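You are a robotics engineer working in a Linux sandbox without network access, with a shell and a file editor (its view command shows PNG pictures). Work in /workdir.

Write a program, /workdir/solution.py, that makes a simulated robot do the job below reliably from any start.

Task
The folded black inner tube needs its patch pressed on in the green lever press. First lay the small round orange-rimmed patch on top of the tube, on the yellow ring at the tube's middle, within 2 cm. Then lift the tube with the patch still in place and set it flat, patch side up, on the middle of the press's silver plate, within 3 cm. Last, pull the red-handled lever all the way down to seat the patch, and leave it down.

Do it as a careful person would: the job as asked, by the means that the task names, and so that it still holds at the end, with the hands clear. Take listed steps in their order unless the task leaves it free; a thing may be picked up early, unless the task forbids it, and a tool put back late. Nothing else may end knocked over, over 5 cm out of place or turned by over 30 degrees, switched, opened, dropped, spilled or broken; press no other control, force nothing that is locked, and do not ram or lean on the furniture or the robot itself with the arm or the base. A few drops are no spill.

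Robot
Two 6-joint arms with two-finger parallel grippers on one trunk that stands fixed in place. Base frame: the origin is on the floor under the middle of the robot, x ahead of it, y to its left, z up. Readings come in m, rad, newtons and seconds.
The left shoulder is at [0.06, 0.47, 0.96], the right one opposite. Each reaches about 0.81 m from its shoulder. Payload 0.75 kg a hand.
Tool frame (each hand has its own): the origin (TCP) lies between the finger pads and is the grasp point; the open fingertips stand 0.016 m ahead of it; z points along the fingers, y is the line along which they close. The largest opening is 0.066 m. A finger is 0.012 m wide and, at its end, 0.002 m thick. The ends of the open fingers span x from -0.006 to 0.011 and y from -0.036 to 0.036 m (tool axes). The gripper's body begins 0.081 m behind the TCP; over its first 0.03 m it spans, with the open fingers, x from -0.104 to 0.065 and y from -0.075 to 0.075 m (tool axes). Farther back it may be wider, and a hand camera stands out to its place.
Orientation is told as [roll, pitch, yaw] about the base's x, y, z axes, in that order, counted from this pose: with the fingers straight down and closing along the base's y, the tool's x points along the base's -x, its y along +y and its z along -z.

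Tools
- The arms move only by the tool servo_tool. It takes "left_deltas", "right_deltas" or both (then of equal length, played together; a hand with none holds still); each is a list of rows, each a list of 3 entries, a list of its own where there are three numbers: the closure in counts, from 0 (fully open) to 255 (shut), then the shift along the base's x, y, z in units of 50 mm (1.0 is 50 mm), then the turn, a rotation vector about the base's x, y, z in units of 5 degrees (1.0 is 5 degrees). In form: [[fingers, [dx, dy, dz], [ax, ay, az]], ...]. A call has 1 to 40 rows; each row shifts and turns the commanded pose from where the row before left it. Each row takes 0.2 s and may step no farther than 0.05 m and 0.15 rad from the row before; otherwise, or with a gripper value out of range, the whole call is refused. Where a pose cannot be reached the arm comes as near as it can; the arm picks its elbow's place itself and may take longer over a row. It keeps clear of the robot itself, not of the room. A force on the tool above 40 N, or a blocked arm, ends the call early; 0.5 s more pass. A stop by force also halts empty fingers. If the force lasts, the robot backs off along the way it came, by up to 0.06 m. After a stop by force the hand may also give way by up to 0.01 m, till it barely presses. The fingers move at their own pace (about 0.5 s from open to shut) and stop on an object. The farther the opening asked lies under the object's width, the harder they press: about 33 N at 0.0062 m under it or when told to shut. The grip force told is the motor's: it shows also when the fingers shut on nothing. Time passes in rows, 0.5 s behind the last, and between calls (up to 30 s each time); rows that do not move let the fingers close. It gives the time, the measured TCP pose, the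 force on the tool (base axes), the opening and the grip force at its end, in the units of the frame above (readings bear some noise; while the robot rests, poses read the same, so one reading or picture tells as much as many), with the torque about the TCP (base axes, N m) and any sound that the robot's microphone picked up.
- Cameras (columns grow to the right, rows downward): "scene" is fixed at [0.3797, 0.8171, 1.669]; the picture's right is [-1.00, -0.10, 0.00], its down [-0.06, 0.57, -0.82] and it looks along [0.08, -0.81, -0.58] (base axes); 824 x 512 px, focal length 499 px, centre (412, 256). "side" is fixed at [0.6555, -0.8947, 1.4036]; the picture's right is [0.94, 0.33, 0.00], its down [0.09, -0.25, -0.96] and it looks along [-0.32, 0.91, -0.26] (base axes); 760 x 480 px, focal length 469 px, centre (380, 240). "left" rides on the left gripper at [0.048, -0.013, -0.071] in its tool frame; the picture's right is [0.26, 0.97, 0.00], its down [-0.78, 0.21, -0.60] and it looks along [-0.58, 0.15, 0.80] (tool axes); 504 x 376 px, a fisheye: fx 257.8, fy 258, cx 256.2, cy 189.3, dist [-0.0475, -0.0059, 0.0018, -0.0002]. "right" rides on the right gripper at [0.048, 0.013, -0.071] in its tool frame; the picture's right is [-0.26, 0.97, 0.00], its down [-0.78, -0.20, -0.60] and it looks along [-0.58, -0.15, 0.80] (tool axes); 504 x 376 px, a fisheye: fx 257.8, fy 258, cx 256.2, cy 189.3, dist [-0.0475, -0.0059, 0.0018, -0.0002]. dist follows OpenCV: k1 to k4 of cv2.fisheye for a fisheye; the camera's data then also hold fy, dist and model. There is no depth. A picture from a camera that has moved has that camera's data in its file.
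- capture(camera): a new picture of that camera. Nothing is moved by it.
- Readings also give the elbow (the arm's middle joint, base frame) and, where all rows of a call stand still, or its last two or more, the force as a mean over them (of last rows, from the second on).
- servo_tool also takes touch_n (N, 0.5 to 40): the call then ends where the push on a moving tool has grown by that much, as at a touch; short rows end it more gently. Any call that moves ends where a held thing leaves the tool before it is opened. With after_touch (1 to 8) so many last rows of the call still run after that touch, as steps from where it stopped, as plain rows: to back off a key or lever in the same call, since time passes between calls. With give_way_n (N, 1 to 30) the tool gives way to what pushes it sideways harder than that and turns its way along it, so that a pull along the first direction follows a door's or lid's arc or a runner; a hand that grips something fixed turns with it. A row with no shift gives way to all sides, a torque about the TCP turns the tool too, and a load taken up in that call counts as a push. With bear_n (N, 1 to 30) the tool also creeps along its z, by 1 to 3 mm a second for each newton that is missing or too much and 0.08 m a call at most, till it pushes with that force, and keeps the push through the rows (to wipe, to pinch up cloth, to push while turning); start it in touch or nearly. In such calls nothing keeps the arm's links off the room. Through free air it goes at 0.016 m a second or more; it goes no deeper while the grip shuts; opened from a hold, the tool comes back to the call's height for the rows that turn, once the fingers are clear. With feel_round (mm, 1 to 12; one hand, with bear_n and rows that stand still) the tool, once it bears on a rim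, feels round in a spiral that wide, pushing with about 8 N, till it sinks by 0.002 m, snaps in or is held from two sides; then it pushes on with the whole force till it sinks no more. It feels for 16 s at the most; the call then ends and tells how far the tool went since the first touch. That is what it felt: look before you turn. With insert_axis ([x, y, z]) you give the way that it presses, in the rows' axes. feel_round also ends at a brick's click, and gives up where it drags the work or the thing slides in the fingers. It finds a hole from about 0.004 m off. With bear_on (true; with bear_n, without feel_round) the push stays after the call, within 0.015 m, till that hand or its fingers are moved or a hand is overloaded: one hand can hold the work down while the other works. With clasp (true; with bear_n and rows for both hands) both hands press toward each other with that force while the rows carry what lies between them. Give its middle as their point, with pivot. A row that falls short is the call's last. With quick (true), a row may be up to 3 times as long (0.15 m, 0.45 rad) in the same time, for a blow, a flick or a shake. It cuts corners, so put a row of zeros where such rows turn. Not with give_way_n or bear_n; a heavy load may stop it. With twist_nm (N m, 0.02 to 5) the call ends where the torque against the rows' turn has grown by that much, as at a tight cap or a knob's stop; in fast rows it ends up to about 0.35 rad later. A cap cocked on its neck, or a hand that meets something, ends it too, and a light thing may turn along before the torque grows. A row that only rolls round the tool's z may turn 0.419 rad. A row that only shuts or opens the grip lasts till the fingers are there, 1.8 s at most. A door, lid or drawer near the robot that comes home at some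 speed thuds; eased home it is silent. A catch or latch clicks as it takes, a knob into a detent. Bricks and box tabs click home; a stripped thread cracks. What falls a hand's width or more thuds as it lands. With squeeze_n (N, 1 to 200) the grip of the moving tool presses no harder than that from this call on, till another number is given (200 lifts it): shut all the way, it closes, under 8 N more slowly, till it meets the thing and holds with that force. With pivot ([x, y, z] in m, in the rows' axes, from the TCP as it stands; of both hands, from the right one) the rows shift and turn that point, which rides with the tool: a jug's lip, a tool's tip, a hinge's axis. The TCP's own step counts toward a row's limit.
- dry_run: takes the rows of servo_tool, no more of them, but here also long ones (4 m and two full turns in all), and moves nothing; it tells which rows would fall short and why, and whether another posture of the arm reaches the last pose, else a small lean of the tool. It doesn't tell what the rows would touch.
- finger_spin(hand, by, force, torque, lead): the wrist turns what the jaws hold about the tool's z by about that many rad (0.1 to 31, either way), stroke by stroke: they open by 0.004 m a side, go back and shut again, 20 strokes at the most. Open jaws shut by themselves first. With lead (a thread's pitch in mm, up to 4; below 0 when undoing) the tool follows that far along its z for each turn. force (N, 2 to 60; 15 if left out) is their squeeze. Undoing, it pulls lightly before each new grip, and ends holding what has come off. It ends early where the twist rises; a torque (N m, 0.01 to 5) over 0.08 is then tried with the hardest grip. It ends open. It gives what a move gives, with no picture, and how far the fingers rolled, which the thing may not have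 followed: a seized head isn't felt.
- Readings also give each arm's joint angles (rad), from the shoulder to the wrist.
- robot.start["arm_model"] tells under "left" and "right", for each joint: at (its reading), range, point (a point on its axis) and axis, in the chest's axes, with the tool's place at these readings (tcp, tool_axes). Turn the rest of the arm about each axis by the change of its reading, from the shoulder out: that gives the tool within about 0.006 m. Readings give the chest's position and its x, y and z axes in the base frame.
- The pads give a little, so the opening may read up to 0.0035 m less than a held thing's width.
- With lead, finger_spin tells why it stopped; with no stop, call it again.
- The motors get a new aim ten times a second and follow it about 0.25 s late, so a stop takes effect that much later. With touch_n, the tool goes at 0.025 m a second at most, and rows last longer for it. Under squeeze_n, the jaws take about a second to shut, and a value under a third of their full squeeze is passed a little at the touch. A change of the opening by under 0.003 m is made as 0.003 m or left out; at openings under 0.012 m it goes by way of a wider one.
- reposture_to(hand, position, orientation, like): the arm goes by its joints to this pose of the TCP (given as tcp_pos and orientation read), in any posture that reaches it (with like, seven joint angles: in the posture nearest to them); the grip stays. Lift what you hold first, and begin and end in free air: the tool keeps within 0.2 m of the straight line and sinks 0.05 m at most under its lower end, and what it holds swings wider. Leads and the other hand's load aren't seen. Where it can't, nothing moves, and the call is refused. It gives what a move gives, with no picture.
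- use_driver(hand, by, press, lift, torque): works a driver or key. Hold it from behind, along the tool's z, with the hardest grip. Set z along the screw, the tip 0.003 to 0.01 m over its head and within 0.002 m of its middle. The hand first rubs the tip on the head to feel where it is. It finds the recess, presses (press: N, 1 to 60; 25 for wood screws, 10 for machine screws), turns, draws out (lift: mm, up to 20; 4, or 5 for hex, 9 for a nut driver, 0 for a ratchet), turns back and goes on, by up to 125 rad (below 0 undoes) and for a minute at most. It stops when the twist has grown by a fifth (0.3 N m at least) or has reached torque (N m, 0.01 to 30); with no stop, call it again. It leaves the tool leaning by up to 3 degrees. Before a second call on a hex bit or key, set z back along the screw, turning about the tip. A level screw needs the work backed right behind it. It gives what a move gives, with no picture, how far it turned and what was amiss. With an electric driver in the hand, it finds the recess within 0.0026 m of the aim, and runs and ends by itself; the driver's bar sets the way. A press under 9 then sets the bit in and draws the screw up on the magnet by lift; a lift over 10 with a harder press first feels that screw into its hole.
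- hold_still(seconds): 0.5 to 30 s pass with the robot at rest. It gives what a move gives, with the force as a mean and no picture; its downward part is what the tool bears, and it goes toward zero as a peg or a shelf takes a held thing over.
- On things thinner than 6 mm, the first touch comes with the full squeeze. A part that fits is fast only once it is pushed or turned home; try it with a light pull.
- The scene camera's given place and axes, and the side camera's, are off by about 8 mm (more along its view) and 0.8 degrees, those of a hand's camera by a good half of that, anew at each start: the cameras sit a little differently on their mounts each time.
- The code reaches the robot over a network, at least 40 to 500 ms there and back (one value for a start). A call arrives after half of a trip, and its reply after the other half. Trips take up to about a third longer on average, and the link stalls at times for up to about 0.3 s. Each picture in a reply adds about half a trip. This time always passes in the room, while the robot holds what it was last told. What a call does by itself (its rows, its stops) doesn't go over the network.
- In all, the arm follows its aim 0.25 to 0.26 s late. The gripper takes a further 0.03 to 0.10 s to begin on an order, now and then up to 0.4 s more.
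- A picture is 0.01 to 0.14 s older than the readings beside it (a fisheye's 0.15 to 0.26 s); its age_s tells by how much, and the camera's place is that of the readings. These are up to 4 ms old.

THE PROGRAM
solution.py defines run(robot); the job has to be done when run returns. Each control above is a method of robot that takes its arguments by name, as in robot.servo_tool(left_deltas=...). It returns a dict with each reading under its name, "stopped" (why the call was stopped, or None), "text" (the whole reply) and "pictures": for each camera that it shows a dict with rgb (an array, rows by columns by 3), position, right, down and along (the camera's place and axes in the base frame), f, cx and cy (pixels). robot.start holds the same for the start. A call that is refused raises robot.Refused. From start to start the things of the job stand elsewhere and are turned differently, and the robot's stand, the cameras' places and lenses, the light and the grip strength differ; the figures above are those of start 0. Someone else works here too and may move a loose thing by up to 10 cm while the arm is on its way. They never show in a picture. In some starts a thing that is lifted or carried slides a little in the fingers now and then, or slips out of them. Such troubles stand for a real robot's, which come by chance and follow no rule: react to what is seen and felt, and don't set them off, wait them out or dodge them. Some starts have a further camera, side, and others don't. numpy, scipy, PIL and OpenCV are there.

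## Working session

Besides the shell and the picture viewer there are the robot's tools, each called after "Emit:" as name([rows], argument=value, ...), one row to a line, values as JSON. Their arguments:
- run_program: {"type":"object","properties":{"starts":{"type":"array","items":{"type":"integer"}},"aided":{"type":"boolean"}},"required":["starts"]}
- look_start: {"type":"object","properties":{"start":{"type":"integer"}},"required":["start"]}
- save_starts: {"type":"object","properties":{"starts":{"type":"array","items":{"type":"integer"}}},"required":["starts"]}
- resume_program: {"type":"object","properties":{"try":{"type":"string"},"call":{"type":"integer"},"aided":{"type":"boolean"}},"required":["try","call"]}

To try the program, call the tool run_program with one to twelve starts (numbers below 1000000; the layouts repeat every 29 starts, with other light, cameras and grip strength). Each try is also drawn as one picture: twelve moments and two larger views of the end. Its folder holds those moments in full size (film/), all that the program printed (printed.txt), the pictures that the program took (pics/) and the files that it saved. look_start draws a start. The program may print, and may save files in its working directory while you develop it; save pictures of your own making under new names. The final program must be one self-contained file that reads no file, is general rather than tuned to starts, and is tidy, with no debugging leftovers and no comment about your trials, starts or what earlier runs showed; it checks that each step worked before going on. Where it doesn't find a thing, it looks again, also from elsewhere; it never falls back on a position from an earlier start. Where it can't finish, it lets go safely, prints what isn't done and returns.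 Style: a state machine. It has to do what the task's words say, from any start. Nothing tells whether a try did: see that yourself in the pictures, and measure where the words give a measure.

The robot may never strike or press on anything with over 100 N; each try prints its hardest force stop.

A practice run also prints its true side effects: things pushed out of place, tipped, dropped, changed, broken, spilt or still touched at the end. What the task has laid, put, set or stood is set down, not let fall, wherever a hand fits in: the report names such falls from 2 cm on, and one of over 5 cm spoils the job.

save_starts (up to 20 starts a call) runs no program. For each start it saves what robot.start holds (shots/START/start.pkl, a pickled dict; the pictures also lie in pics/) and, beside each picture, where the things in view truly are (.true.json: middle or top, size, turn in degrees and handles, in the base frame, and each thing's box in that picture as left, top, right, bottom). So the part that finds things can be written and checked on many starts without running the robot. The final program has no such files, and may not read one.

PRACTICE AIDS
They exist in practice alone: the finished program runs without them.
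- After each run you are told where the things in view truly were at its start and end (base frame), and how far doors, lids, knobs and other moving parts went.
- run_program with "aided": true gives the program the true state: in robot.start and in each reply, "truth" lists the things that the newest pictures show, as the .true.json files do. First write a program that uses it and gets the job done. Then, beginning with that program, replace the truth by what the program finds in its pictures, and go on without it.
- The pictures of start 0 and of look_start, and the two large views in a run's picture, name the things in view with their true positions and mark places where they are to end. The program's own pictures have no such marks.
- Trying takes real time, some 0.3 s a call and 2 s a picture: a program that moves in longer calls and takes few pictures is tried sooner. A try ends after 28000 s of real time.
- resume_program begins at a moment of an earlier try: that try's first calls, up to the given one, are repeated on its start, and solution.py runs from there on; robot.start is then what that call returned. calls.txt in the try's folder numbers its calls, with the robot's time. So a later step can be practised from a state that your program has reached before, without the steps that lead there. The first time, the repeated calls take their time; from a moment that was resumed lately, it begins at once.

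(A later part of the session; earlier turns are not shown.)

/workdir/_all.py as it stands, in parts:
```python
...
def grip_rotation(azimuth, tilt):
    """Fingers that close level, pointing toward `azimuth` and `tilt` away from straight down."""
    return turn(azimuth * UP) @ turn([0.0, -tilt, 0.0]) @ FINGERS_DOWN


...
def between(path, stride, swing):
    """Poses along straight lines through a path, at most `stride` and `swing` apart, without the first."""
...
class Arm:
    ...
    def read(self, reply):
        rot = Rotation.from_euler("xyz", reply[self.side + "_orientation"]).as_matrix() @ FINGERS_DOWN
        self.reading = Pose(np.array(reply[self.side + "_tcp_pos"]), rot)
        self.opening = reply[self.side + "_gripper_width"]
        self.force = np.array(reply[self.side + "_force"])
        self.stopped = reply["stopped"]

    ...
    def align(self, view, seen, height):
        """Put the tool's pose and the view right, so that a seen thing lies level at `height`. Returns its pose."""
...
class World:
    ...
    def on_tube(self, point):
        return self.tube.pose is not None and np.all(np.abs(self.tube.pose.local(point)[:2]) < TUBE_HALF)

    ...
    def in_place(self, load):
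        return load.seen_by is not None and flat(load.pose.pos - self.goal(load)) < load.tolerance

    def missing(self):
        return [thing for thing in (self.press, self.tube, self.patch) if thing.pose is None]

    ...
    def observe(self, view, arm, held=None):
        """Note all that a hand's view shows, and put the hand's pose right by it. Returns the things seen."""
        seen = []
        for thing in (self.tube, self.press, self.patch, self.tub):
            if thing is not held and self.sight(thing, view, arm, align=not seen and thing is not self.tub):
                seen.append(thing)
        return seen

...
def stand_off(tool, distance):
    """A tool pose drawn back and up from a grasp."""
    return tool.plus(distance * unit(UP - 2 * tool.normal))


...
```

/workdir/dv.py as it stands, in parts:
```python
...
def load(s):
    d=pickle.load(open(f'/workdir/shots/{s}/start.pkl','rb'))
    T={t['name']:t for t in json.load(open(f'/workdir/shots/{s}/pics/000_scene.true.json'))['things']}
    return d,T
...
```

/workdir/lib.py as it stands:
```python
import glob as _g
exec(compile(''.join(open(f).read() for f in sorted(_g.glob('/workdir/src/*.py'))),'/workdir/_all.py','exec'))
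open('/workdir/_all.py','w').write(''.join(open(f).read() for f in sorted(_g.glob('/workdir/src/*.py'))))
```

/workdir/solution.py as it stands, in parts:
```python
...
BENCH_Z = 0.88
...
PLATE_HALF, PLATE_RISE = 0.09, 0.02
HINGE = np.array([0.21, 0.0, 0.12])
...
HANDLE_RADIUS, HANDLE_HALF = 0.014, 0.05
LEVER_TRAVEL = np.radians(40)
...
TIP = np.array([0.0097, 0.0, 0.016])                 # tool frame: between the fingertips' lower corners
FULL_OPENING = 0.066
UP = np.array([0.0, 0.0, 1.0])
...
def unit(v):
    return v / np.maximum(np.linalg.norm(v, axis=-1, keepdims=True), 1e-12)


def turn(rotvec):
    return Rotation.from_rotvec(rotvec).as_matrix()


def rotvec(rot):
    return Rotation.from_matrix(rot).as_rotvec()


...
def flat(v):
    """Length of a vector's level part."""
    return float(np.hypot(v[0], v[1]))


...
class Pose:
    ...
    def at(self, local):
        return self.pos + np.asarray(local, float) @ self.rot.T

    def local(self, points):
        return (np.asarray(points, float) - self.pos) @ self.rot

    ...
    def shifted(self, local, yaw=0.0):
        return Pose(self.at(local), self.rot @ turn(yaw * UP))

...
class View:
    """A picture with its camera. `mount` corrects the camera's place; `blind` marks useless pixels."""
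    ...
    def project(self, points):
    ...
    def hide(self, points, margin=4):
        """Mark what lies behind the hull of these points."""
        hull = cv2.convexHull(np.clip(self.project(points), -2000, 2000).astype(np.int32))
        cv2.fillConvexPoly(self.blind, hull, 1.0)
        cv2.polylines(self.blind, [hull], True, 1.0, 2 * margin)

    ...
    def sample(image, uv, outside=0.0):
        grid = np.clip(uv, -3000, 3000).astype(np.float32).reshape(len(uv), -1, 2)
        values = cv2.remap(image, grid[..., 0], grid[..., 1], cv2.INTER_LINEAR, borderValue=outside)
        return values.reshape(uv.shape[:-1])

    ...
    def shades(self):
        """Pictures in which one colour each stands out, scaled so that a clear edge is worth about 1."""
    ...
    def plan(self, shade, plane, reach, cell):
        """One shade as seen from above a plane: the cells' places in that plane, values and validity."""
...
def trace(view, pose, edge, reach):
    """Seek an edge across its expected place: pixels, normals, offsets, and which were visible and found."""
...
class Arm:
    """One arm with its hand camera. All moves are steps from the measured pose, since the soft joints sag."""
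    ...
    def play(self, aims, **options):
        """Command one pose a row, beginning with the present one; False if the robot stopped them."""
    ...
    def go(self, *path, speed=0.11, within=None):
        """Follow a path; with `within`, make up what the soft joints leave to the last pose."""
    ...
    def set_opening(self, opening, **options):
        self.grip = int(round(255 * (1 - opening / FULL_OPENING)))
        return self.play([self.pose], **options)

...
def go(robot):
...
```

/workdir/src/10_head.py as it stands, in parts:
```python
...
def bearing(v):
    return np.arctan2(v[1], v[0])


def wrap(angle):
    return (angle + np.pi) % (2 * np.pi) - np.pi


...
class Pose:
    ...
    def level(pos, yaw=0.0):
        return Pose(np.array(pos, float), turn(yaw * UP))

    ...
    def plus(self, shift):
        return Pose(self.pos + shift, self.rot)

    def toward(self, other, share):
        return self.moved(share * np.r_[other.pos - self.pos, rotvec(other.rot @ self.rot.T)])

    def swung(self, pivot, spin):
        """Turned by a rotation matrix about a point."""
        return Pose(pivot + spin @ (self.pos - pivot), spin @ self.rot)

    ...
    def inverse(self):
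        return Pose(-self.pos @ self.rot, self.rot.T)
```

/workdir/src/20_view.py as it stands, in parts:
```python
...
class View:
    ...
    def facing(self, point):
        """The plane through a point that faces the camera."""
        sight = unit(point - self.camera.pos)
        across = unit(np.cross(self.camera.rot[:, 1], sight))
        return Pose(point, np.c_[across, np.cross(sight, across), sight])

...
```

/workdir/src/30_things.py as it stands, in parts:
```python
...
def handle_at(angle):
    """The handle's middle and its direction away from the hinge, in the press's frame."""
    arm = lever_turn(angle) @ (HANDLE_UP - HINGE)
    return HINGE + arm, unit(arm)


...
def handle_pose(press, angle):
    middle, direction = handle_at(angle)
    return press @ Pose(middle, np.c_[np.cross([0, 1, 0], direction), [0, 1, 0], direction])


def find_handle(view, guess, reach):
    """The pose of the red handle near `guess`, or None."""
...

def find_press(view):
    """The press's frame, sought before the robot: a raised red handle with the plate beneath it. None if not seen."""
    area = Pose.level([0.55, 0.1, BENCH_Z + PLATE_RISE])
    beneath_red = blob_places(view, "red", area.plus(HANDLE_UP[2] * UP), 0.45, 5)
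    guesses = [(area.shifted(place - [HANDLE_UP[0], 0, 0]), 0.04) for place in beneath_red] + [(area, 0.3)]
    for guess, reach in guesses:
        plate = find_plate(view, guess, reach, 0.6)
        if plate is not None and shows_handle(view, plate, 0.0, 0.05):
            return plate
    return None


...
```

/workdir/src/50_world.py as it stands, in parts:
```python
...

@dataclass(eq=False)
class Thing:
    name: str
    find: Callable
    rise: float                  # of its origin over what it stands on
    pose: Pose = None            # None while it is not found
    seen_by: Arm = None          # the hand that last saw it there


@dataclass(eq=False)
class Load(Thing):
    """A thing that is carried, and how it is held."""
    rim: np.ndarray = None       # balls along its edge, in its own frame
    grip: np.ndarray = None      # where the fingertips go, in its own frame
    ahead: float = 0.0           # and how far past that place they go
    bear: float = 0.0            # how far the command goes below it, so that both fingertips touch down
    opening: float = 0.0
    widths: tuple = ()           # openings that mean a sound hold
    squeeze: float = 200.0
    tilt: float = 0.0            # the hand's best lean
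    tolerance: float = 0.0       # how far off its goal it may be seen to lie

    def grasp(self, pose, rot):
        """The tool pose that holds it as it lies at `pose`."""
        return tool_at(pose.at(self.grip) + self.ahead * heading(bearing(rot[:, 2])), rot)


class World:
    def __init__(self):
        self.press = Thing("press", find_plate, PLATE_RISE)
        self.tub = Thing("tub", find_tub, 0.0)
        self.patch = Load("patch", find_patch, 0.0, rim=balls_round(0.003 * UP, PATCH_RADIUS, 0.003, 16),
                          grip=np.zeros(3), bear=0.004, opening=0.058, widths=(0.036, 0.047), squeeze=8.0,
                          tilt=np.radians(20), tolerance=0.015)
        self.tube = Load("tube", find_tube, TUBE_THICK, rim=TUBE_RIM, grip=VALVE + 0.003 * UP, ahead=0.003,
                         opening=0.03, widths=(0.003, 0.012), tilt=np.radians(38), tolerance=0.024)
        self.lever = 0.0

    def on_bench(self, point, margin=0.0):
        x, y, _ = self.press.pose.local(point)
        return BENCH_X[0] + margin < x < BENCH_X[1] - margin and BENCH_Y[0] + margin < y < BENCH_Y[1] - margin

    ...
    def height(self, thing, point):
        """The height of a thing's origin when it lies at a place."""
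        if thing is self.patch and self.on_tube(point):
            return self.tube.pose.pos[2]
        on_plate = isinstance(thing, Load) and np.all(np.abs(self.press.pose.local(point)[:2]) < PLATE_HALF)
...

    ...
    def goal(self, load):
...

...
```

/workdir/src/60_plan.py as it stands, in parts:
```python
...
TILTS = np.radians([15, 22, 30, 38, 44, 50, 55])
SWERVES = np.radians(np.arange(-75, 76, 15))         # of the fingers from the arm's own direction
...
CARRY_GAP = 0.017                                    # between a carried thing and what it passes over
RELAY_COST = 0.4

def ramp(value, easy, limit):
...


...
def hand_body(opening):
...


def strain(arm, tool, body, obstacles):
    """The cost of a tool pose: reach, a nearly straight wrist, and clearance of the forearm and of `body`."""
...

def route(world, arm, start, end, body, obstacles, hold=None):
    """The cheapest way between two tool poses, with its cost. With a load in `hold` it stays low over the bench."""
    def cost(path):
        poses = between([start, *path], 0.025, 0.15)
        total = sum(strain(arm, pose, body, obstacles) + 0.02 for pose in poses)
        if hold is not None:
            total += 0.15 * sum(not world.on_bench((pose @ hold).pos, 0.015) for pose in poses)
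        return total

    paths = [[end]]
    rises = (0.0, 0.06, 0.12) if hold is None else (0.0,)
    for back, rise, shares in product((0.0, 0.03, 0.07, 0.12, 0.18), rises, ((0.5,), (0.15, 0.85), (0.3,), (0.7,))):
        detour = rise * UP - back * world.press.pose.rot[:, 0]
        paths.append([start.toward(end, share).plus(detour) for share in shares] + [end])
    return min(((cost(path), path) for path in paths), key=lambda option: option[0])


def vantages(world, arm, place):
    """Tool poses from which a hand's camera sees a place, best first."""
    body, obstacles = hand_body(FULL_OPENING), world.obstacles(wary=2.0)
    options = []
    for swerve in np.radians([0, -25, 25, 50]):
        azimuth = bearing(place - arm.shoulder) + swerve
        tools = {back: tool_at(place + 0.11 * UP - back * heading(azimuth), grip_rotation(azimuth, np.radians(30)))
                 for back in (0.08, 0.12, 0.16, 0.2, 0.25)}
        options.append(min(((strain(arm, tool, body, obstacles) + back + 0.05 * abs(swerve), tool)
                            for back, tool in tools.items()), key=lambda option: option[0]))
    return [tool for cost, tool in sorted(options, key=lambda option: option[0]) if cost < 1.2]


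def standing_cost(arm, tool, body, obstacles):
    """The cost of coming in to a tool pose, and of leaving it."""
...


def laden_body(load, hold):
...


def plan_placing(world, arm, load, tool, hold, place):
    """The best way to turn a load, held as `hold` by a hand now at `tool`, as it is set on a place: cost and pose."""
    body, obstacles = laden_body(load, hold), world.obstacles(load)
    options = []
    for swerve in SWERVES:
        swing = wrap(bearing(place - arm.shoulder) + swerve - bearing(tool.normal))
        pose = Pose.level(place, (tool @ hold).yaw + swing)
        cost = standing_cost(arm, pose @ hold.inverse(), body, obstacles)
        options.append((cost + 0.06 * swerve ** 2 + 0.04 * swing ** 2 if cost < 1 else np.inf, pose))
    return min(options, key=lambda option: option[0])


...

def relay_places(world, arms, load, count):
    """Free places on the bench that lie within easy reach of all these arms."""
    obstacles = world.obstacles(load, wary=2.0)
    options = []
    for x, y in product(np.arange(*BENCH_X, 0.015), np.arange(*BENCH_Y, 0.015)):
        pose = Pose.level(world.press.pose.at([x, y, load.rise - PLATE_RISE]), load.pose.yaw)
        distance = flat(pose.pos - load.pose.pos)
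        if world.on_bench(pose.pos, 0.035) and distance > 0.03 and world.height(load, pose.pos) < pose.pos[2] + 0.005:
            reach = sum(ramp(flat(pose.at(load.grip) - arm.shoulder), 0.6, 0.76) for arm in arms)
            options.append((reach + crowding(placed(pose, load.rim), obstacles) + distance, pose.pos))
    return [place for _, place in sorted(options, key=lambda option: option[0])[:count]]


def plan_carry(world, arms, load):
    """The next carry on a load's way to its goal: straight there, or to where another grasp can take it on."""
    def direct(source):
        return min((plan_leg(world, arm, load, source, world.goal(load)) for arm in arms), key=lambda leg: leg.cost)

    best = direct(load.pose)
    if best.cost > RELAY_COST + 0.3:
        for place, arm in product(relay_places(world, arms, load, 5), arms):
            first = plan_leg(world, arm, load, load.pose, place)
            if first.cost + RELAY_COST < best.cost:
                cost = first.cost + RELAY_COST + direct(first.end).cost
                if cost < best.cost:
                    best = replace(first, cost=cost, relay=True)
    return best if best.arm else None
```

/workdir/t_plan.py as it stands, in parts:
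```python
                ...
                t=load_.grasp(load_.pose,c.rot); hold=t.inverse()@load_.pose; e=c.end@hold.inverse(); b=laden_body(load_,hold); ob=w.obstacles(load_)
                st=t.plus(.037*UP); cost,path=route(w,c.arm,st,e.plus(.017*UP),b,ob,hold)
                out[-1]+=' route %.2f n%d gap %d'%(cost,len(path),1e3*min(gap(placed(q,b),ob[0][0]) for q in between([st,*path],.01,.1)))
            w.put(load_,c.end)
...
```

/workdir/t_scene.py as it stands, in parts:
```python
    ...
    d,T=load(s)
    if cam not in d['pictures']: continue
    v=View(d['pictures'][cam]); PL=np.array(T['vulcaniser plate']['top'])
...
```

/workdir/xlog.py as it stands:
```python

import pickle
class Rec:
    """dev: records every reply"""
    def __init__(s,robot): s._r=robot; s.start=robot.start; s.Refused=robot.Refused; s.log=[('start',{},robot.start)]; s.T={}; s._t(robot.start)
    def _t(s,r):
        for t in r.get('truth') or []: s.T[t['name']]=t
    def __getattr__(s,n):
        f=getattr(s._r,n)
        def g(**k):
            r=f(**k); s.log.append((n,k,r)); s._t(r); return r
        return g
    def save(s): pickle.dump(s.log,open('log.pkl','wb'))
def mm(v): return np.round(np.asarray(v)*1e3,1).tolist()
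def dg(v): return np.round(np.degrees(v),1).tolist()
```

```bash
cd /workdir && python3 - <<'E'
s=open('/workdir/src/60_plan.py').read()
i=s.index('def route('); j=s.index('def vantages(')
s=s[:i]+'''def route(world, arm, start, end, body, obstacles, hold=None, bound=np.inf):
    """The cheapest way between two tool poses, if it costs less than `bound`: its cost and its path.
    With a load in `hold` it stays low and over the bench."""
    best = [end]
    rises = (0.0, 0.06, 0.12) if hold is None else (0.0,)
    for back, rise, shares in product((0.0, 0.03, 0.06, 0.1, 0.16), rises, ((0.5,), (0.15, 0.85), (0.3,), (0.75,))):
        detour = rise * UP - back * world.press.pose.rot[:, 0]
        path = [start.toward(end, share).plus(detour) for share in shares] + [end]
        cost = 0.5 * np.linalg.norm(detour)
        for pose in between([start, *path], 0.025, 0.15):
            cost += 0.25 * strain(arm, pose, body, obstacles)
            cost += 0.1 * (hold is not None and not world.on_bench((pose @ hold).pos, 0.015))
            if cost >= bound:
                break
        else:
            bound, best = cost, path
    return bound, best


'''+s[j:]
i=s.index('def plan_placing('); j=s.index('def relay_places(')
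s=s[:i]+'''@dataclass
class Carry:
    cost: float
    arm: Arm = None
    rot: np.ndarray = None       # of the hand as it takes the load
    end: Pose = None             # of the load
    path: list = None            # of the tool, as far as over the end
    relay: bool = False          # whether it ends on the bench, to be taken on from there


def carry_height(world, load):
    return max(world.goal(load)[2], world.height(load, load.pose.pos)) + CARRY_GAP


def plan_placing(world, arm, load, tool, hold, place, bound=np.inf):
    """The best way to a place for a load that a hand, lifted to `tool`, has in `hold`."""
    body, obstacles = laden_body(load, hold), world.obstacles(load)
    ends = []
    for swerve in SWERVES:
        swing = wrap(bearing(place - arm.shoulder) + swerve - bearing(tool.normal))
        end = Pose.level(place, (tool @ hold).yaw + swing)
        cost = standing_cost(arm, end @ hold.inverse(), body, obstacles)
        if cost < 1:
            ends.append((cost + 0.04 * swerve ** 2 + 0.02 * swing ** 2, end))
    best = Carry(bound)
    for cost, end in sorted(ends, key=lambda option: option[0]):
        if cost < best.cost:
            over = end.plus((carry_height(world, load) - place[2]) * UP) @ hold.inverse()
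            way, path = route(world, arm, tool, over, body, obstacles, hold, best.cost - cost)
            if way < best.cost - cost:
                best = Carry(cost + way, arm, tool.rot, end, path)
    return best


def plan_leg(world, arm, load, source, place, bound):
    """The best way, cheaper than `bound`, for one arm to take a load from a pose to a place."""
    body, obstacles = hand_body(load.opening), world.obstacles(load)
    picks = []
    for tilt, swerve in product(TILTS, SWERVES):
        tool = load.grasp(source, grip_rotation(bearing(source.at(load.grip) - arm.shoulder) + swerve, tilt))
        cost = standing_cost(arm, tool, body, obstacles)
        if cost < 1:
            comfort = 0.04 * swerve ** 2 + 0.5 * (tilt - load.tilt) ** 2 + ramp(tilt, np.radians(40), np.radians(60))
            picks.append((cost + comfort, tool))
    best, lift = Carry(bound), (carry_height(world, load) - source.pos[2]) * UP
    for cost, tool in sorted(picks, key=lambda pick: pick[0]):
        if cost < best.cost:
            leg = plan_placing(world, arm, load, tool.plus(lift), tool.inverse() @ source, place, best.cost - cost)
            if leg.arm:
                best = replace(leg, cost=cost + leg.cost)
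    return best


'''+s[j:]
i=s.index('def plan_carry(')
s=s[:i]+'''def plan_carry(world, arms, load):
    """The next carry on a load's way to its goal: straight there, or to where another grasp can take it on."""
    def direct(source, bound):
        legs = [plan_leg(world, arm, load, source, world.goal(load), bound) for arm in arms]
        return min(legs, key=lambda leg: leg.cost)

    best = direct(load.pose, WORST_COST)
    if best.cost > 2 * load.relay_cost:
        for place, arm in product(relay_places(world, arms, load, 5), arms):
            first = plan_leg(world, arm, load, load.pose, place, best.cost - load.relay_cost)
            if first.arm:
                second = direct(first.end, best.cost - load.relay_cost - first.cost)
                if second.arm:
                    best = replace(first, cost=first.cost + load.relay_cost + second.cost, relay=True)
    return best if best.arm else None


'''
s=s.replace('RELAY_COST = 0.4','WORST_COST = 4.0')
open('/workdir/src/60_plan.py','w').write(s)
s=open('/workdir/src/50_world.py').read()
s=s.replace("    tolerance: float = 0.0 ","    relay_cost: float = 0.0      # of setting it down on the way, in the planner's terms\n    tolerance: float = 0.0 ")
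s=s.replace("tolerance=0.015","relay_cost=0.35, tolerance=0.015").replace("tolerance=0.024","relay_cost=0.8, tolerance=0.024")
open('/workdir/src/50_world.py','w').write(s)
s=open('/workdir/t_plan.py').read()
s=s.replace("cost,path=route(w,c.arm,st,e.plus(.017*UP),b,ob,hold)","path=c.path").replace("' route %.2f n%d gap %d'%(cost,len(path),","' n%d gap %d'%(len(path),")
open('/workdir/t_plan.py','w').write(s)
E
time python3 t_plan.py
```

```text
0 2.2s tub [ 0.16 -0.33] r  c0.10 tilt 44 az 28>44 st 0.87>0.90 gap 88>130 | l  c0.39 tilt 50 az -53>22 st 0.79>0.68 gap 43>26 n2 gap 18
1 2.4s tub [ 0.1  -0.35] r  c0.31 tilt 50 az 48>44 st 0.82>0.93 gap 39>78 | l  c0.53 tilt 50 az -34>37 st 0.78>0.74 gap 28>20 n3 gap 13
2 3.0s tub [ 0.11 -0.33] r* c0.71 tilt 30 az 37>40 st 0.88>0.90 gap 137>141 | l  c0.35 tilt 50 az -47>-6 st 0.93>0.84 gap 136>140 | l  c0.36 tilt 50 az -60>13 st 0.78>0.68 gap 30>27 n2 gap 20
3 2.0s tub [ 0.16 -0.33] r  c0.01 tilt 22 az 55>42 st 0.67>0.86 gap 183>34 | l  c0.48 tilt 50 az -33>24 st 0.80>0.58 gap 43>19 n3 gap 11
4 2.4s tub [ 0.18 -0.33] r  c0.10 tilt 44 az 37>47 st 0.90>0.81 gap 56>145 | l  c0.46 tilt 50 az -58>15 st 0.73>0.66 gap 20>27 n3 gap 20
5 2.5s tub [ 0.21 -0.32] r  c0.10 tilt 44 az 31>42 st 0.81>0.91 gap 218>162 | l  c0.39 tilt 50 az -52>22 st 0.82>0.69 gap 35>26 n3 gap 18
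6 2.2s tub [ 0.21 -0.34] r  c0.05 tilt 38 az 35>47 st 0.76>0.90 gap 216>160 | l  c0.33 tilt 50 az -69>7 st 0.75>0.63 gap 45>28 n2 gap 22
7 1.8s tub [ 0.13 -0.33] r  c0.02 tilt 30 az 35>41 st 0.63>0.88 gap 173>70 | l  c0.39 tilt 50 az -44>30 st 0.82>0.72 gap 42>23 n3 gap 16
8 2.3s tub [ 0.13 -0.35] r  c0.28 tilt 50 az 46>45 st 0.79>0.92 gap 131>164 | l  c0.31 tilt 50 az -65>9 st 0.80>0.70 gap 37>28 n2 gap 21
9 2.1s tub [ 0.11 -0.31] r  c0.51 tilt 50 az 44>43 st 0.84>0.95 gap 97>101 | l  c0.34 tilt 50 az -48>24 st 0.81>0.75 gap 32>25 n3 gap 17
10 1.0s tub [ 0.18 -0.33] r  c0.26 tilt 44 az 23>35 st 0.75>0.95 gap 203>72 | l  c0.56 tilt 50 az -37>22 st 0.95>0.68 gap 50>20 n3 gap 13
11 3.1s tub [ 0.16 -0.33] r* c0.50 tilt 44 az 35>47 st 0.91>0.83 gap 89>183 | l  c0.05 tilt 38 az -47>-36 st 0.86>0.89 gap 153>60 | l  c0.66 tilt 50 az -30>42 st 0.76>0.71 gap 30>19 n3 gap 11
12 2.9s tub [ 0.12 -0.37] r  c0.05 tilt 38 az 39>55 st 0.82>0.88 gap 69>157 | l  c0.33 tilt 50 az -71>-34 st 0.62>0.53 gap 61>23 n2 gap 19
13 2.8s tub [ 0.15 -0.35] r  c0.10 tilt 44 az 37>51 st 0.87>0.90 gap 95>178 | l  c0.30 tilt 50 az -82>-32 st 0.74>0.58 gap 32>24 n3 gap 20
14 3.1s tub [ 0.13 -0.31] r  c0.00 tilt 22 az 43>57 st 0.67>0.81 gap 103>100 | l  c0.38 tilt 50 az -68>9 st 0.59>0.55 gap 35>29 n2 gap 22
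15 2.2s tub [ 0.21 -0.33] r  c0.05 tilt 38 az 29>45 st 0.89>0.83 gap 70>149 | l  c0.40 tilt 50 az -59>15 st 0.76>0.66 gap 29>27 n3 gap 20
16 3.1s tub [ 0.2  -0.33] r  c0.00 tilt 22 az 38>54 st 0.74>0.70 gap 102>172 | l  c0.36 tilt 50 az -74>9 st 0.67>0.56 gap 57>29 n2 gap 22
17 2.4s tub [ 0.14 -0.35] r  c0.16 tilt 38 az 2>32 st 0.92>0.86 gap 23>127 | l  c0.53 tilt 50 az -42>30 st 0.72>0.72 gap 32>23 n3 gap 15
18 1.1s tub [ 0.11 -0.37] r* c0.56 tilt 38 az 33>42 st 0.91>0.89 gap 79>127 | l  c0.16 tilt 44 az -30>-48 st 0.93>0.86 gap 157>47 | l  c0.79 tilt 50 az -42>28 st 0.77>0.72 gap 16>23 n3 gap 15
19 0.9s tub [ 0.11 -0.39] l  c0.49 tilt 50 az -45>-4 st 0.95>0.85 gap 119>124 | l  c0.54 tilt 50 az -43>28 st 0.75>0.73 gap 28>23 n3 gap 16
20 1.1s tub [ 0.17 -0.33] r  c0.02 tilt 30 az 37>37 st 0.68>0.90 gap 187>71 | l  c0.37 tilt 50 az -43>15 st 0.90>0.64 gap 39>22 n3 gap 15
21 2.4s tub [ 0.19 -0.31] r* c0.57 tilt 44 az 33>44 st 0.90>0.89 gap 169>212 | l  c0.12 tilt 44 az -44>-47 st 0.89>0.92 gap 157>36 | l  c0.80 tilt 50 az -26>43 st 0.82>0.79 gap 15>18 n3 gap 9
22 2.9s tub [ 0.11 -0.27] l  c0.20 tilt 44 az -53>-53 st 0.94>0.79 gap 153>59 | l  c0.41 tilt 50 az -47>27 st 0.69>0.65 gap 35>24 n2 gap 17
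23 1.6s tub [ 0.19 -0.33] r  c0.07 tilt 38 az 31>27 st 0.54>0.91 gap 213>32 | l  c0.86 tilt 55 az -10>39 st 0.84>0.64 gap 34>19 n3 gap 10
24 2.4s tub [ 0.09 -0.37] l  c0.06 tilt 38 az -35>-38 st 0.91>0.84 gap 134>108 | l  c0.37 tilt 50 az -62>-27 st 0.76>0.60 gap 30>21 n3 gap 17
25 1.3s tub [ 0.11 -0.36] r  c0.21 tilt 44 az 52>39 st 0.74>0.94 gap 120>37 | l  c0.42 tilt 50 az -37>22 st 0.88>0.68 gap 40>20 n3 gap 13
26 2.5s tub [ 0.14 -0.35] r  c0.01 tilt 22 az 29>45 st 0.81>0.92 gap 71>114 | l  c0.39 tilt 50 az -59>15 st 0.77>0.66 gap 36>27 n2 gap 20
27 2.0s tub [ 0.18 -0.38] r  c0.02 tilt 30 az 44>41 st 0.77>0.91 gap 193>125 | l  c0.42 tilt 50 az -42>30 st 0.82>0.72 gap 33>23 n3 gap 15
28 2.4s tub [ 0.12 -0.33] r  c0.88 tilt 55 az 62>41 st 0.83>0.95 gap 105>87 | l  c0.43 tilt 50 az -48>24 st 0.86>0.75 gap 22>25 n3 gap 17
real	1m5.380s
user	1m5.268s
sys	0m0.260s
```

```bash
cd /workdir && cat > src/70_job.py <<'E'
# ---------------------------------------------------------------- the job

LEVER_TILT = np.radians(100)     # fingers a little upward: the arm stays bent, and the pull runs along them
HANDLE_DEPTH = 0.017             # of the handle's middle behind the grasp point
MOST_VISITS = 24                 # to any one state


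class Failed(Exception):
    """The job cannot go on."""


class Job:
    """A state machine: each state is a method that returns the next state, or None at the end."""

    def __init__(self, robot):
        self.robot, self.world = robot, World()
        self.arms = [Arm(robot, side) for side in ("left", "right")]
        self.cameras = [name for name in ("scene", "side") if name in robot.start["pictures"]]
        self.arm = None              # the arm that is away from home
        self.load = None             # the thing being worked on
        self.plan = None             # how it is to be carried
        self.hold = None             # its pose in the tool's frame while it is held
        self.hinge = None            # of the lever, as the hand on its handle reckons it
        self.lever_down = False

    def run(self):
        state, visits = self.survey, Counter()
        try:
            while state is not None:
                visits[state] += 1
                if visits[state] > MOST_VISITS:
                    raise Failed(f"too many attempts at '{state.__name__}'")
                try:
                    state = state()
                except Stopped:
                    state = self.recover
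        except (Failed, self.robot.Refused) as reason:
            self.give_up(reason)

    # ------------------------------------------------------------ finding out

    def survey(self):
        """Seek what is not found yet with the fixed cameras."""
        world = self.world
        for view in self.fixed_views():
            if world.press.pose is None:
                world.press.pose = find_press(view)
            for thing in (world.tube, world.patch, world.tub):
                if world.press.pose is not None and thing.pose is None:
                    world.sight(thing, view)
            if not world.missing():
                return self.decide
        return self.search_press if world.press.pose is None else self.search_bench

    def search_press(self):
        """Seek the press with the hands' cameras, from close to their homes."""
        for arm, swerve in product(self.arms, np.radians([-20, -45, 0, 20, 45])):
            self.use(arm)
            arm.go(Pose(arm.home.pos + [-0.06, 0, 0.05], grip_rotation(swerve, np.radians(50))))
            view = arm.look()
            seen = find_press(view)
            if seen is not None:
                self.world.put(self.world.press, arm.align(view, seen, BENCH_Z + PLATE_RISE), arm)
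                return self.survey
        raise Failed("the press is not to be seen")

    def search_bench(self):
        """Look the bench over with the hands' cameras."""
        world = self.world
        for x, y in [(-0.03, -0.22), (-0.03, -0.35), (0.0, -0.05), (0.1, -0.25), (0.0, 0.1)]:
            place = world.press.pose.at([x, y, -PLATE_RISE])
            for arm in [self.arm] if self.hold else self.nearest_arms(place):
                for vantage in vantages(world, arm, place)[:1]:
                    self.look_from(arm, vantage)
                    if not world.missing():
                        return self.decide
        raise Failed(" and ".join(thing.name for thing in world.missing()) + " not to be seen")

    def decide(self):
        """Choose the first step that is not done yet."""
        world = self.world
        if self.hold:
            return self.carry
        self.load = next((load for load in (world.patch, world.tube) if not world.in_place(load)), None)
        if self.load is None:
            return self.grip_lever
        self.plan = plan_carry(world, self.arms, self.load)
        if self.plan is None and self.load.seen_by is not None:
            raise Failed(f"no arm can bring the {self.load.name} to its place")
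        self.use(self.plan.arm if self.plan else self.nearest_arms(self.load.pose.pos)[0])
        return self.pick if self.load.seen_by is self.arm else self.inspect

    def inspect(self):
        """Look at the load from above, and if need be from other sides."""
        world, load = self.world, self.load
        wanted = {load, world.patch} if world.on_tube(world.patch.pose.pos) else {load}
        for vantage in vantages(world, self.arm, load.pose.pos):
            wanted -= set(self.look_from(self.arm, vantage))
            if not wanted:
                return self.decide
        for thing in wanted:
            world.put(thing, None)
        return self.survey

    # ------------------------------------------------------------ carrying the patch and the tube

    def pick(self):
        """Steer the fingers onto the load, grip it and lift it."""
        world, arm, load = self.world, self.arm, self.load
        planned = load.pose.pos
        self.travel(stand_off(load.grasp(load.pose, self.plan.rot), HOVER), load)
        stages, stage = [(0.025, 0.012), (0.01, 0.004), (0.0, 0.0035)], None
        for _ in range(9):
            if not world.sight(load, arm.look(), arm, align=True) or flat(load.pose.pos - planned) > 0.03:
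                return self.withdraw
            grasp = load.grasp(load.pose, self.plan.rot)
            if stage is None:
                arm.set_opening(load.opening)
                stage = 0
            else:
                distance, allowed = stages[stage]
                miss = arm.pose.at(TIP) - stand_off(grasp, distance).at(TIP)
                if flat(miss) > allowed:
                    stage = min(stage, 1)
                elif distance > 0:
                    stage += 1
                elif miss[2] < 0.0015 + 0.5 * load.grip[2]:
                    return self.lift
            distance = stages[stage][0]
            arm.go(stand_off(grasp, distance) if distance else grasp.plus(-load.bear * UP), speed=0.05)
        return self.withdraw

    def lift(self):
        """Close the fingers and raise the load."""
        arm, load = self.arm, self.load
        arm.set_opening(0.0, squeeze_n=load.squeeze)
        if not self.holding():
            return self.withdraw
        self.hold = arm.pose.inverse() @ load.pose
        rise = carry_height(self.world, load) - load.pose.pos[2]
        arm.go(arm.pose.plus(rise * UP), speed=0.04, within=0.005)
        return self.carry

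    def carry(self):
        """Bring the held load over its goal, or over a place from which another grasp takes it on."""
        world, arm, load = self.world, self.arm, self.load
        if not self.check_hold():
            return self.withdraw
        places = [self.plan.end.pos] if self.plan.relay else [world.goal(load)]
        leg = plan_placing(world, arm, load, arm.pose, self.hold, places[0], WORST_COST)
        if leg.arm is None or flat(places[0] - self.plan.end.pos) > 0.2:
            legs = (plan_placing(world, arm, load, arm.pose, self.hold, place, WORST_COST)
                    for place in relay_places(world, self.arms, load, 20) + relay_places(world, [arm], load, 5))
            leg = next((replace(leg, relay=True) for leg in legs if leg.arm), None)
            if leg is None:
                raise Failed(f"there is no place within reach for the {load.name}")
        self.plan = replace(leg, relay=leg.relay or self.plan.relay)
        arm.go(*leg.path, speed=0.06)
        return self.set_down

    def set_down(self):
        """Lower the load, steering by what it is to lie on, and let go."""
        world, arm, load = self.world, self.arm, self.load
        base = world.base(load)
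        for height in (0.007, -0.004):
            if not self.check_hold():
                return self.withdraw
            if not self.plan.relay:
                if base is world.tube and base not in self.seen:
                    world.put(base, None)
                    return self.survey
                if flat(world.goal(load) - self.plan.end.pos) > 0.02:
                    return self.carry
                self.plan.end.pos = world.goal(load)
            arm.go(self.plan.end.plus(height * UP) @ self.hold.inverse(), speed=0.03, within=max(height, 0.006))
        return self.withdraw

    def withdraw(self):
        """Open the hand and draw it clear."""
        arm, load = self.arm, self.load
        if self.hold:
            pose = arm.pose @ self.hold
            self.world.put(load, Pose.level([*pose.pos[:2], self.world.height(load, pose.pos)], pose.yaw))
        self.hold, load.seen_by = None, None
        arm.set_opening(load.opening, squeeze_n=200)
        clear = HOVER - (arm.pose.at(TIP)[2] - load.pose.at(load.grip)[2])
        arm.go(stand_off(arm.pose, max(clear, 0.01)), speed=0.05, within=0.01)
        arm.set_opening(FULL_OPENING)
        return self.inspect

    def recover(self):
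        """After a stop, back away from whatever was met."""
        arm, world = self.arm, self.world
        if self.hold and not self.holding():
            return self.withdraw
        arm.go(arm.pose.plus([-0.025, 0.0, 0.0 if self.hold else 0.015]), speed=0.04)
        if self.hold or world.missing():
            return self.survey
        arm.set_opening(FULL_OPENING)
        return self.inspect if self.load else self.decide

    # ------------------------------------------------------------ the lever

    def grip_lever(self):
        """Steer the nearer hand onto the red handle and close it."""
        world = self.world
        press, handle = world.press.pose, handle_pose(world.press.pose, world.lever)
        self.use(self.nearest_arms(handle.pos)[0])
        arm, rot = self.arm, grip_rotation(press.yaw, LEVER_TILT)

        def facing_handle(distance):
            return Pose(handle.pos + (HANDLE_DEPTH - distance) * rot[:, 2], rot)

        self.travel(facing_handle(0.14))
        for distance in (0.07, 0.0):
            for shift in ([0, 0, 0], [0.03, 0, -0.02], [0, 0.03, 0], [0, -0.06, 0]):
                if any(shift):
                    arm.go(arm.pose.shifted(shift))
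                seen = find_handle(arm.look(), handle, 0.08)
                if seen is not None:
                    break
            else:
                raise Failed("the lever's handle is not to be seen")
            handle = Pose(seen.pos, handle.rot)
            arm.go(facing_handle(distance), speed=0.06, within=0.004)
        arm.set_opening(0.0, squeeze_n=200)
        self.hinge = handle.pos + press.rot @ (HINGE - handle_at(world.lever)[0])
        return self.pull_lever if arm.opening > HANDLE_RADIUS else self.release_lever

    def pull_lever(self):
        """Draw the handle along its arc, stroke by stroke, until it goes no farther."""
        world, arm = self.world, self.arm
        axis, stalls = -world.press.pose.rot[:, 1], 0
        while stalls < (2 if world.lever > LEVER_TRAVEL - np.radians(3) else 4) and arm.opening > HANDLE_RADIUS:
            stroke = np.radians(5 if world.lever < LEVER_TRAVEL - np.radians(8) else 2.5)
            start, radial = arm.pose, unit(arm.pose.pos - self.hinge)
            give = np.clip(0.0003 * (arm.force @ radial), -0.005, 0.005) * radial
            arm.play(between([start, start.swung(self.hinge, turn(stroke * axis)).plus(give)], 0.007, 1.0, turning=False))
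            gain = np.arcsin(np.cross(radial, unit(arm.pose.pos - self.hinge)) @ axis)
            world.lever += gain
            stalls = stalls + 1 if gain < np.radians(0.8) else 0
            if world.lever > LEVER_TRAVEL + np.radians(6):
                break
        self.lever_down = arm.opening > HANDLE_RADIUS and stalls > 0 and world.lever > LEVER_TRAVEL - np.radians(5)
        world.lever = np.clip(world.lever, 0.0, LEVER_TRAVEL)
        return self.release_lever

    def release_lever(self):
        """Let go of the handle and draw back."""
        self.arm.set_opening(FULL_OPENING)
        self.arm.go(self.arm.pose.shifted([0, 0, -0.11]), speed=0.06)
        return self.check_lever if self.lever_down else self.grip_lever

    def check_lever(self):
        """With the hands clear, see that the lever has stayed down."""
        world = self.world
        self.use(None)
        for view in self.fixed_views():
            angle = lever_angle(view, world.press.pose)
            if angle is not None:
                if angle < LEVER_TRAVEL - np.radians(12):
                    world.lever, self.lever_down = angle, False
                    return self.grip_lever
                break
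        print("Done: the patch is on the tube, the tube is on the plate and the lever is down.")
        return None

    def give_up(self, reason):
        """Set down what is held, take the hand away and tell what is left undone."""
        world, arm = self.world, self.arm
        try:
            if self.hold:
                held = (arm.pose @ self.hold).pos
                arm.go(arm.pose.plus((world.height(self.load, held) - held[2]) * UP), speed=0.03, within=0.005)
            if arm is not None:
                arm.set_opening(FULL_OPENING)
                arm.go(arm.pose.shifted([0, 0, -HOVER]), speed=0.05)
                self.hold = None
                self.use(None)
        except (Stopped, self.robot.Refused):
            print("The hand could not be taken home.")
        known = not world.missing()
        steps = {"the patch is not on the ring": known and world.in_place(world.patch),
                 "the tube is not on the plate": known and world.in_place(world.tube),
                 "the lever is not down": self.lever_down}
        print(f"Not finished ({reason}): " + ", ".join(step for step, done in steps.items() if not done) + ".")

    # ------------------------------------------------------------ helpers

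    def fixed_views(self):
        return (View(self.robot.capture(camera=name)["pictures"][name]) for name in self.cameras)

    def nearest_arms(self, place):
        return sorted(self.arms, key=lambda arm: flat(place - arm.shoulder))

    def use(self, arm):
        """Make this the working arm; the other one goes home first."""
        if self.arm not in (None, arm):
            self.travel(self.arm.home)
        self.arm = arm

    def travel(self, end, load=None):
        """Move the working hand to a pose, round whatever stands in the way."""
        arm, world = self.arm, self.world
        path = [end]
        if world.press.pose is not None:
            _, path = route(world, arm, arm.pose, end, hand_body(arm.opening), world.obstacles(load, wary=1.8))
        arm.go(*path)

    def look_from(self, arm, vantage):
        self.use(arm)
        self.travel(vantage)
        return self.world.observe(self.look(), arm, self.load if self.hold else None)

    def look(self):
        """The working hand's view, with what the held load covers left out."""
        view = self.arm.look()
        if self.hold:
            view.hide((self.arm.pose @ self.hold).at(self.load.rim[:, :3]), 8)
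        return view

    def holding(self):
        return self.load.widths[0] < self.arm.opening < self.load.widths[1]

    def check_hold(self):
        """Whether the load is still in the hand. Also notes how it sits there, and what lies around."""
        world, arm, load = self.world, self.arm, self.load
        if not self.holding():
            return False
        view = arm.look()
        expected = arm.pose @ self.hold
        seen = load.find(view, expected, 0.03)
        if seen is not None and np.linalg.norm(seen.at(load.grip) - expected.at(load.grip)) < 0.025:
            self.hold = arm.pose.inverse() @ (seen if load is world.tube else Pose(seen.pos, expected.rot))
        view.hide((arm.pose @ self.hold).at(load.rim[:, :3]), 8)
        self.seen = [thing for thing in [world.base(load)] if world.sight(thing, view, arm, align=True)]
        return True


def run(robot):
    Job(robot).run()
E
python3 - <<'E'
s=open('/workdir/src/70_job.py').read()
s=s.replace("arm.play(between([start, start.swung(self.hinge, turn(stroke * axis)).plus(give)], 0.007, 1.0, turning=False))","end = Pose(start.swung(self.hinge, turn(stroke * axis)).pos + give, start.rot)\n            arm.play(between([start, end], 0.007, 0.1))")
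open('/workdir/src/70_job.py','w').write(s)
s=open('/workdir/src/30_things.py').read()
s=s.replace('''def find_press(view):''','''def lever_angle(view, press):
    """How far down the lever is, roughly, by where along its arc the most red shows. None if none does."""
    angles = np.linspace(0, LEVER_TRAVEL, 9)
    steps = np.arange(-0.03, 0.031, 0.005)
    window = np.stack(np.meshgrid(steps, steps, [0.0]), -1).reshape(-1, 3)
    reds = [np.mean(view.sample(view.shades["red"], view.project(view.facing(handle_pose(press, angle).pos).at(window))) > 0.6)
            for angle in angles]
    return angles[np.argmax(reds)] if max(reds) > 0.1 else None


def find_press(view):''')
open('/workdir/src/30_things.py','w').write(s)
E
cat > trace.py <<'E'

# ---- dev only
import time as _time
_run=run
def run(robot):
    rec=Rec(robot); job=Job(rec); rec.notes=[]
    N={'patch':'tube patch','tube':'folded inner tube','press':'vulcaniser plate'}
    def tnow():
        for n,k,r in reversed(rec.log):
            if 't' in r: return r['t']
    def say(*a): print('%3d %5.1f'%(len(rec.log)-1,tnow()),*a)
    def wrapstate(name):
        f=getattr(Job,name)
        def g(self):
            x=''
            if name in('pick','carry') and self.plan: x='%s %s tilt %d az %d cost %.2f %s'%(self.load.name,self.arm.side,round(np.degrees(np.arccos(-self.plan.rot[2,2]))),np.degrees(bearing(self.plan.rot[:,2])),self.plan.cost,'RELAY' if self.plan.relay else '')
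            if name=='withdraw': x='w %.1f'%(self.arm.opening*1e3)
            if name=='release_lever': x='angle %.1f down %s'%(np.degrees(self.world.lever),self.lever_down)
            if name not in ('decide',): say(name.upper(),x)
            try: return f(self)
            except Stopped as e: say('  STOPPED',str(e)[:90]); raise
        g.__name__=name; setattr(Job,name,g)
    for n in 'survey search_press search_bench decide inspect pick lift carry set_down withdraw recover grip_lever pull_lever release_lever check_lever'.split(): wrapstate(n)
    _s=World.sight
    def sight(self,thing,view,arm=None,align=False):
        guess=thing.pose; cam=view.camera; ok=_s(self,thing,view,arm,align)
        rec.notes.append((len(rec.log)-1,thing.name,ok,guess and (guess.pos,guess.rot),(cam.pos,cam.rot),(view.camera.pos,view.camera.rot),ok and (thing.pose.pos,thing.pose.rot),np.packbits(view.blind>0)))
        if not ok:
            if VERBOSE or align: say('   no',thing.name)
            return ok
        t=rec.T.get(N.get(thing.name)); x=''
        if t: x='err %s'%mm(thing.pose.pos[:2]-np.array(t.get('top') or t['centre'])[:2])
        if align:
            x+=' armerr %s %s'%(np.round(arm.error.pos*1e3).tolist(),dg(rotvec(arm.error.rot)))
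            if isinstance(thing,Load):
                F=Pose.level(thing.pose.at(thing.grip) if not job.hold else thing.pose.pos,bearing(arm.pose.normal)); x+=' tip %s'%mm(F.local(arm.pose.at(TIP)))
        if job.hold and align: x+=' held-goal %s tilt %.1f'%(mm((arm.pose@job.hold).pos-self.goal(job.load)),np.degrees((arm.pose@job.hold).tilt))
        if VERBOSE or align: say('   saw',thing.name,x)
        return ok
    World.sight=sight
    try: job.run()
    finally:
        w=job.world
        if not w.missing(): print('believed misses',mm(flat(w.patch.pose.pos-w.goal(w.patch))),mm(flat(w.tube.pose.pos-w.goal(w.tube))),'mounts',[a.mount and mm(a.mount.pos) for a in job.arms])
        rec.save(); pickle.dump(rec.notes,open('notes.pkl','wb'))
VERBOSE=False
E
cat > mk.sh <<'E'
cd /workdir; cat src/*.py xlog.py trace.py > solution.py; python3 -c "import ast;ast.parse(open('solution.py').read())"
E
sh mk.sh; python3 t_scene.py 2>&1 | grep -v "BAD side"
```

```text
  BAD scene 2 patch [  1. -28.] [ -3. -15.] 0
scene miss {'press': [], 'tube': [2, 6], 'patch': [35]} time 0.36
   press median [15.1  0.   0.5] max [35.4  0.   1.6]
   tube median [15.4  2.4  0.4] max [32.7 10.6  1.8]
   patch median [13.1  4.2  0. ] max [29.9 15.   0. ]
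side miss {'press': [14, 39], 'tube': [10, 14, 15, 39], 'patch': [1, 9, 10, 13, 14, 39]} time 0.84
   press median [18.5  0.   0.5] max [250.    0.    4.4]
   tube median [12.8  3.5  0.2] max [ 42.3 248.1   1.6]
   patch median [11.   7.2  0. ] max [37.2 70.3  0. ]
```

Emit:
run_program(starts=[0], aided=true)

```text
start 0: the program ran to its end; ended at 208 s after 125 calls; force stops 0; side effects: tube patch tipped; barrow tube tipped; tube patch on the floor; barrow tube on the floor; barrow tube was dropped, not set down; vulcaniser arm was not taken as far as it goes; picture: runs/009_start0/film.png
truly, at the start (base frame, m): tube patch middle [0.642, -0.149, 0.881], turned 62.0 degrees; folded inner tube middle [0.548, 0.008, 0.897], turned 90.0 degrees; vulcaniser plate top [0.59, 0.25, 0.9], turned -90.0 degrees; tube vulcaniser clamp lever middle [0.659, 0.25, 1.116], turned to 0.0 degrees (shut 0.0, open 40.0); tube vulcaniser switch middle [0.436, 0.37, 0.83], turned to 0.0 degrees (shut 0.0, open 90.0)
truly, at the end (base frame, m): vulcaniser plate top [0.59, 0.25, 0.9], turned -90.0 degrees; tube vulcaniser clamp lever middle [0.659, 0.25, 1.116], turned to 0.0 degrees (shut 0.0, open 40.0); tube vulcaniser switch middle [0.436, 0.37, 0.83], turned to 0.0 degrees (shut 0.0, open 90.0)
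truly, parts that move: tube vulcaniser clamp lever turns from 0 (shut) to 40 (open) degrees: 0 at the start, 0 to 0 on the way, 0 at the end; tube vulcaniser switch turns from 0 (shut) to 90 (open) degrees: 0 at the start, 0 to 0 on the way, 0 at the end
.12 
 73  99.5    saw press err [-54.2, 35.7] armerr [2.0, 12.0, 10.0] [-3.2, -2.9, 1.1] held-goal [65.3, -15.9, 27.6] tilt 6.9
 74 104.5 SET_DOWN 
 75 104.5    saw press err [-39.3, 51.4] armerr [6.0, 13.0, 12.0] [-3.4, -2.6, 1.2] held-goal [-17.4, -11.6, 14.7] tilt 0.6
 75 104.5 CARRY tube left tilt 53 az 25 cost 0.43 
 76 104.5    saw press err [-80.0, 45.1] armerr [5.0, 12.0, 13.0] [-3.1, -2.8, 0.9] held-goal [24.2, -6.1, 15.1] tilt 0.7
 77 107.9 SET_DOWN 
 78 107.9    no press
 80 109.8    saw press err [-91.0, 62.4] armerr [7.0, 14.0, 13.0] [-3.9, -2.4, 1.7] held-goal [12.2, -16.0, 7.2] tilt 0.8
 80 109.8 CARRY tube left tilt 47 az 21 cost 0.07 
 81 109.8    saw press err [-91.0, 62.1] armerr [7.0, 14.0, 13.0] [-3.8, -2.4, 1.6] held-goal [12.1, -15.7, 7.0] tilt 0.8
 82 113.0 SET_DOWN 
 83 113.0    saw press err [-96.5, 69.6] armerr [8.0, 15.0, 15.0] [-3.9, -2.6, 1.8] held-goal [0.6, -1.9, 10.5] tilt 2.2
 86 116.0    saw press err [-98.5, 70.5] armerr [6.0, 14.0, 13.0] [-3.9, -2.5, 1.7] held-goal [0.5, -1.0, 10.4] tilt 0.4
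 87 118.0 WITHDRAW w 6.7
 90 122.3 INSPECT 
 92 124.6    no tube
 92 124.6    saw press err [-57.3, 31.6] armerr [5.0, 15.0, -14.0] [-4.7, 1.2, 1.9]
 94 127.3    no tube
 94 127.3    saw press err [-45.3, 30.8] armerr [13.0, 11.0, -6.0] [-3.3, 2.3, 1.0]
 96 130.5    no tube
 96 130.5    saw press err [-107.8, 25.2] armerr [17.0, 20.0, 5.0] [-5.8, 1.5, 2.5]
 98 133.2    no tube
 98 133.2    no press
 98 133.2    no patch
 98 133.2 SURVEY 
100 133.2 SEARCH_BENCH 
102 138.1    no tube
102 138.1    saw press err [-19.9, 29.9] armerr [5.0, 15.0, 1.0] [-4.6, -1.4, 2.0]
105 149.6    no tube
105 149.6    saw press err [-28.3, -23.4] armerr [14.0, -9.0, 9.0] [2.5, 2.0, -1.3]
107 153.4    no tube
107 153.4    no press
107 153.4    no patch
110 164.6    no tube
110 164.6    no press
110 164.6    no patch
112 169.5    no tube
112 169.5    saw press err [-2.4, 34.6] armerr [8.0, 13.0, -7.0] [-4.2, 0.6, 1.7]
115 179.4    no tube
115 179.4    saw press err [-27.7, -29.6] armerr [17.0, -12.0, 15.0] [3.2, 1.6, -1.8]
117 183.1    no tube
117 183.1    saw press err [-7.4, -50.5] armerr [20.0, -3.0, 22.0] [0.6, 1.4, -0.2]
120 194.6    no tube
120 194.6    saw press err [-15.5, 19.8] armerr [1.0, 12.0, -1.0] [-3.9, -2.4, 1.5]
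122 201.0    no tube
122 201.0    saw press err [5.6, 25.9] armerr [14.0, 8.0, -7.0] [-2.9, 2.2, 0.6]
Not finished (tube and patch not to be seen): the patch is not on the ring, the tube is not on the plate, the lever is not down.
```

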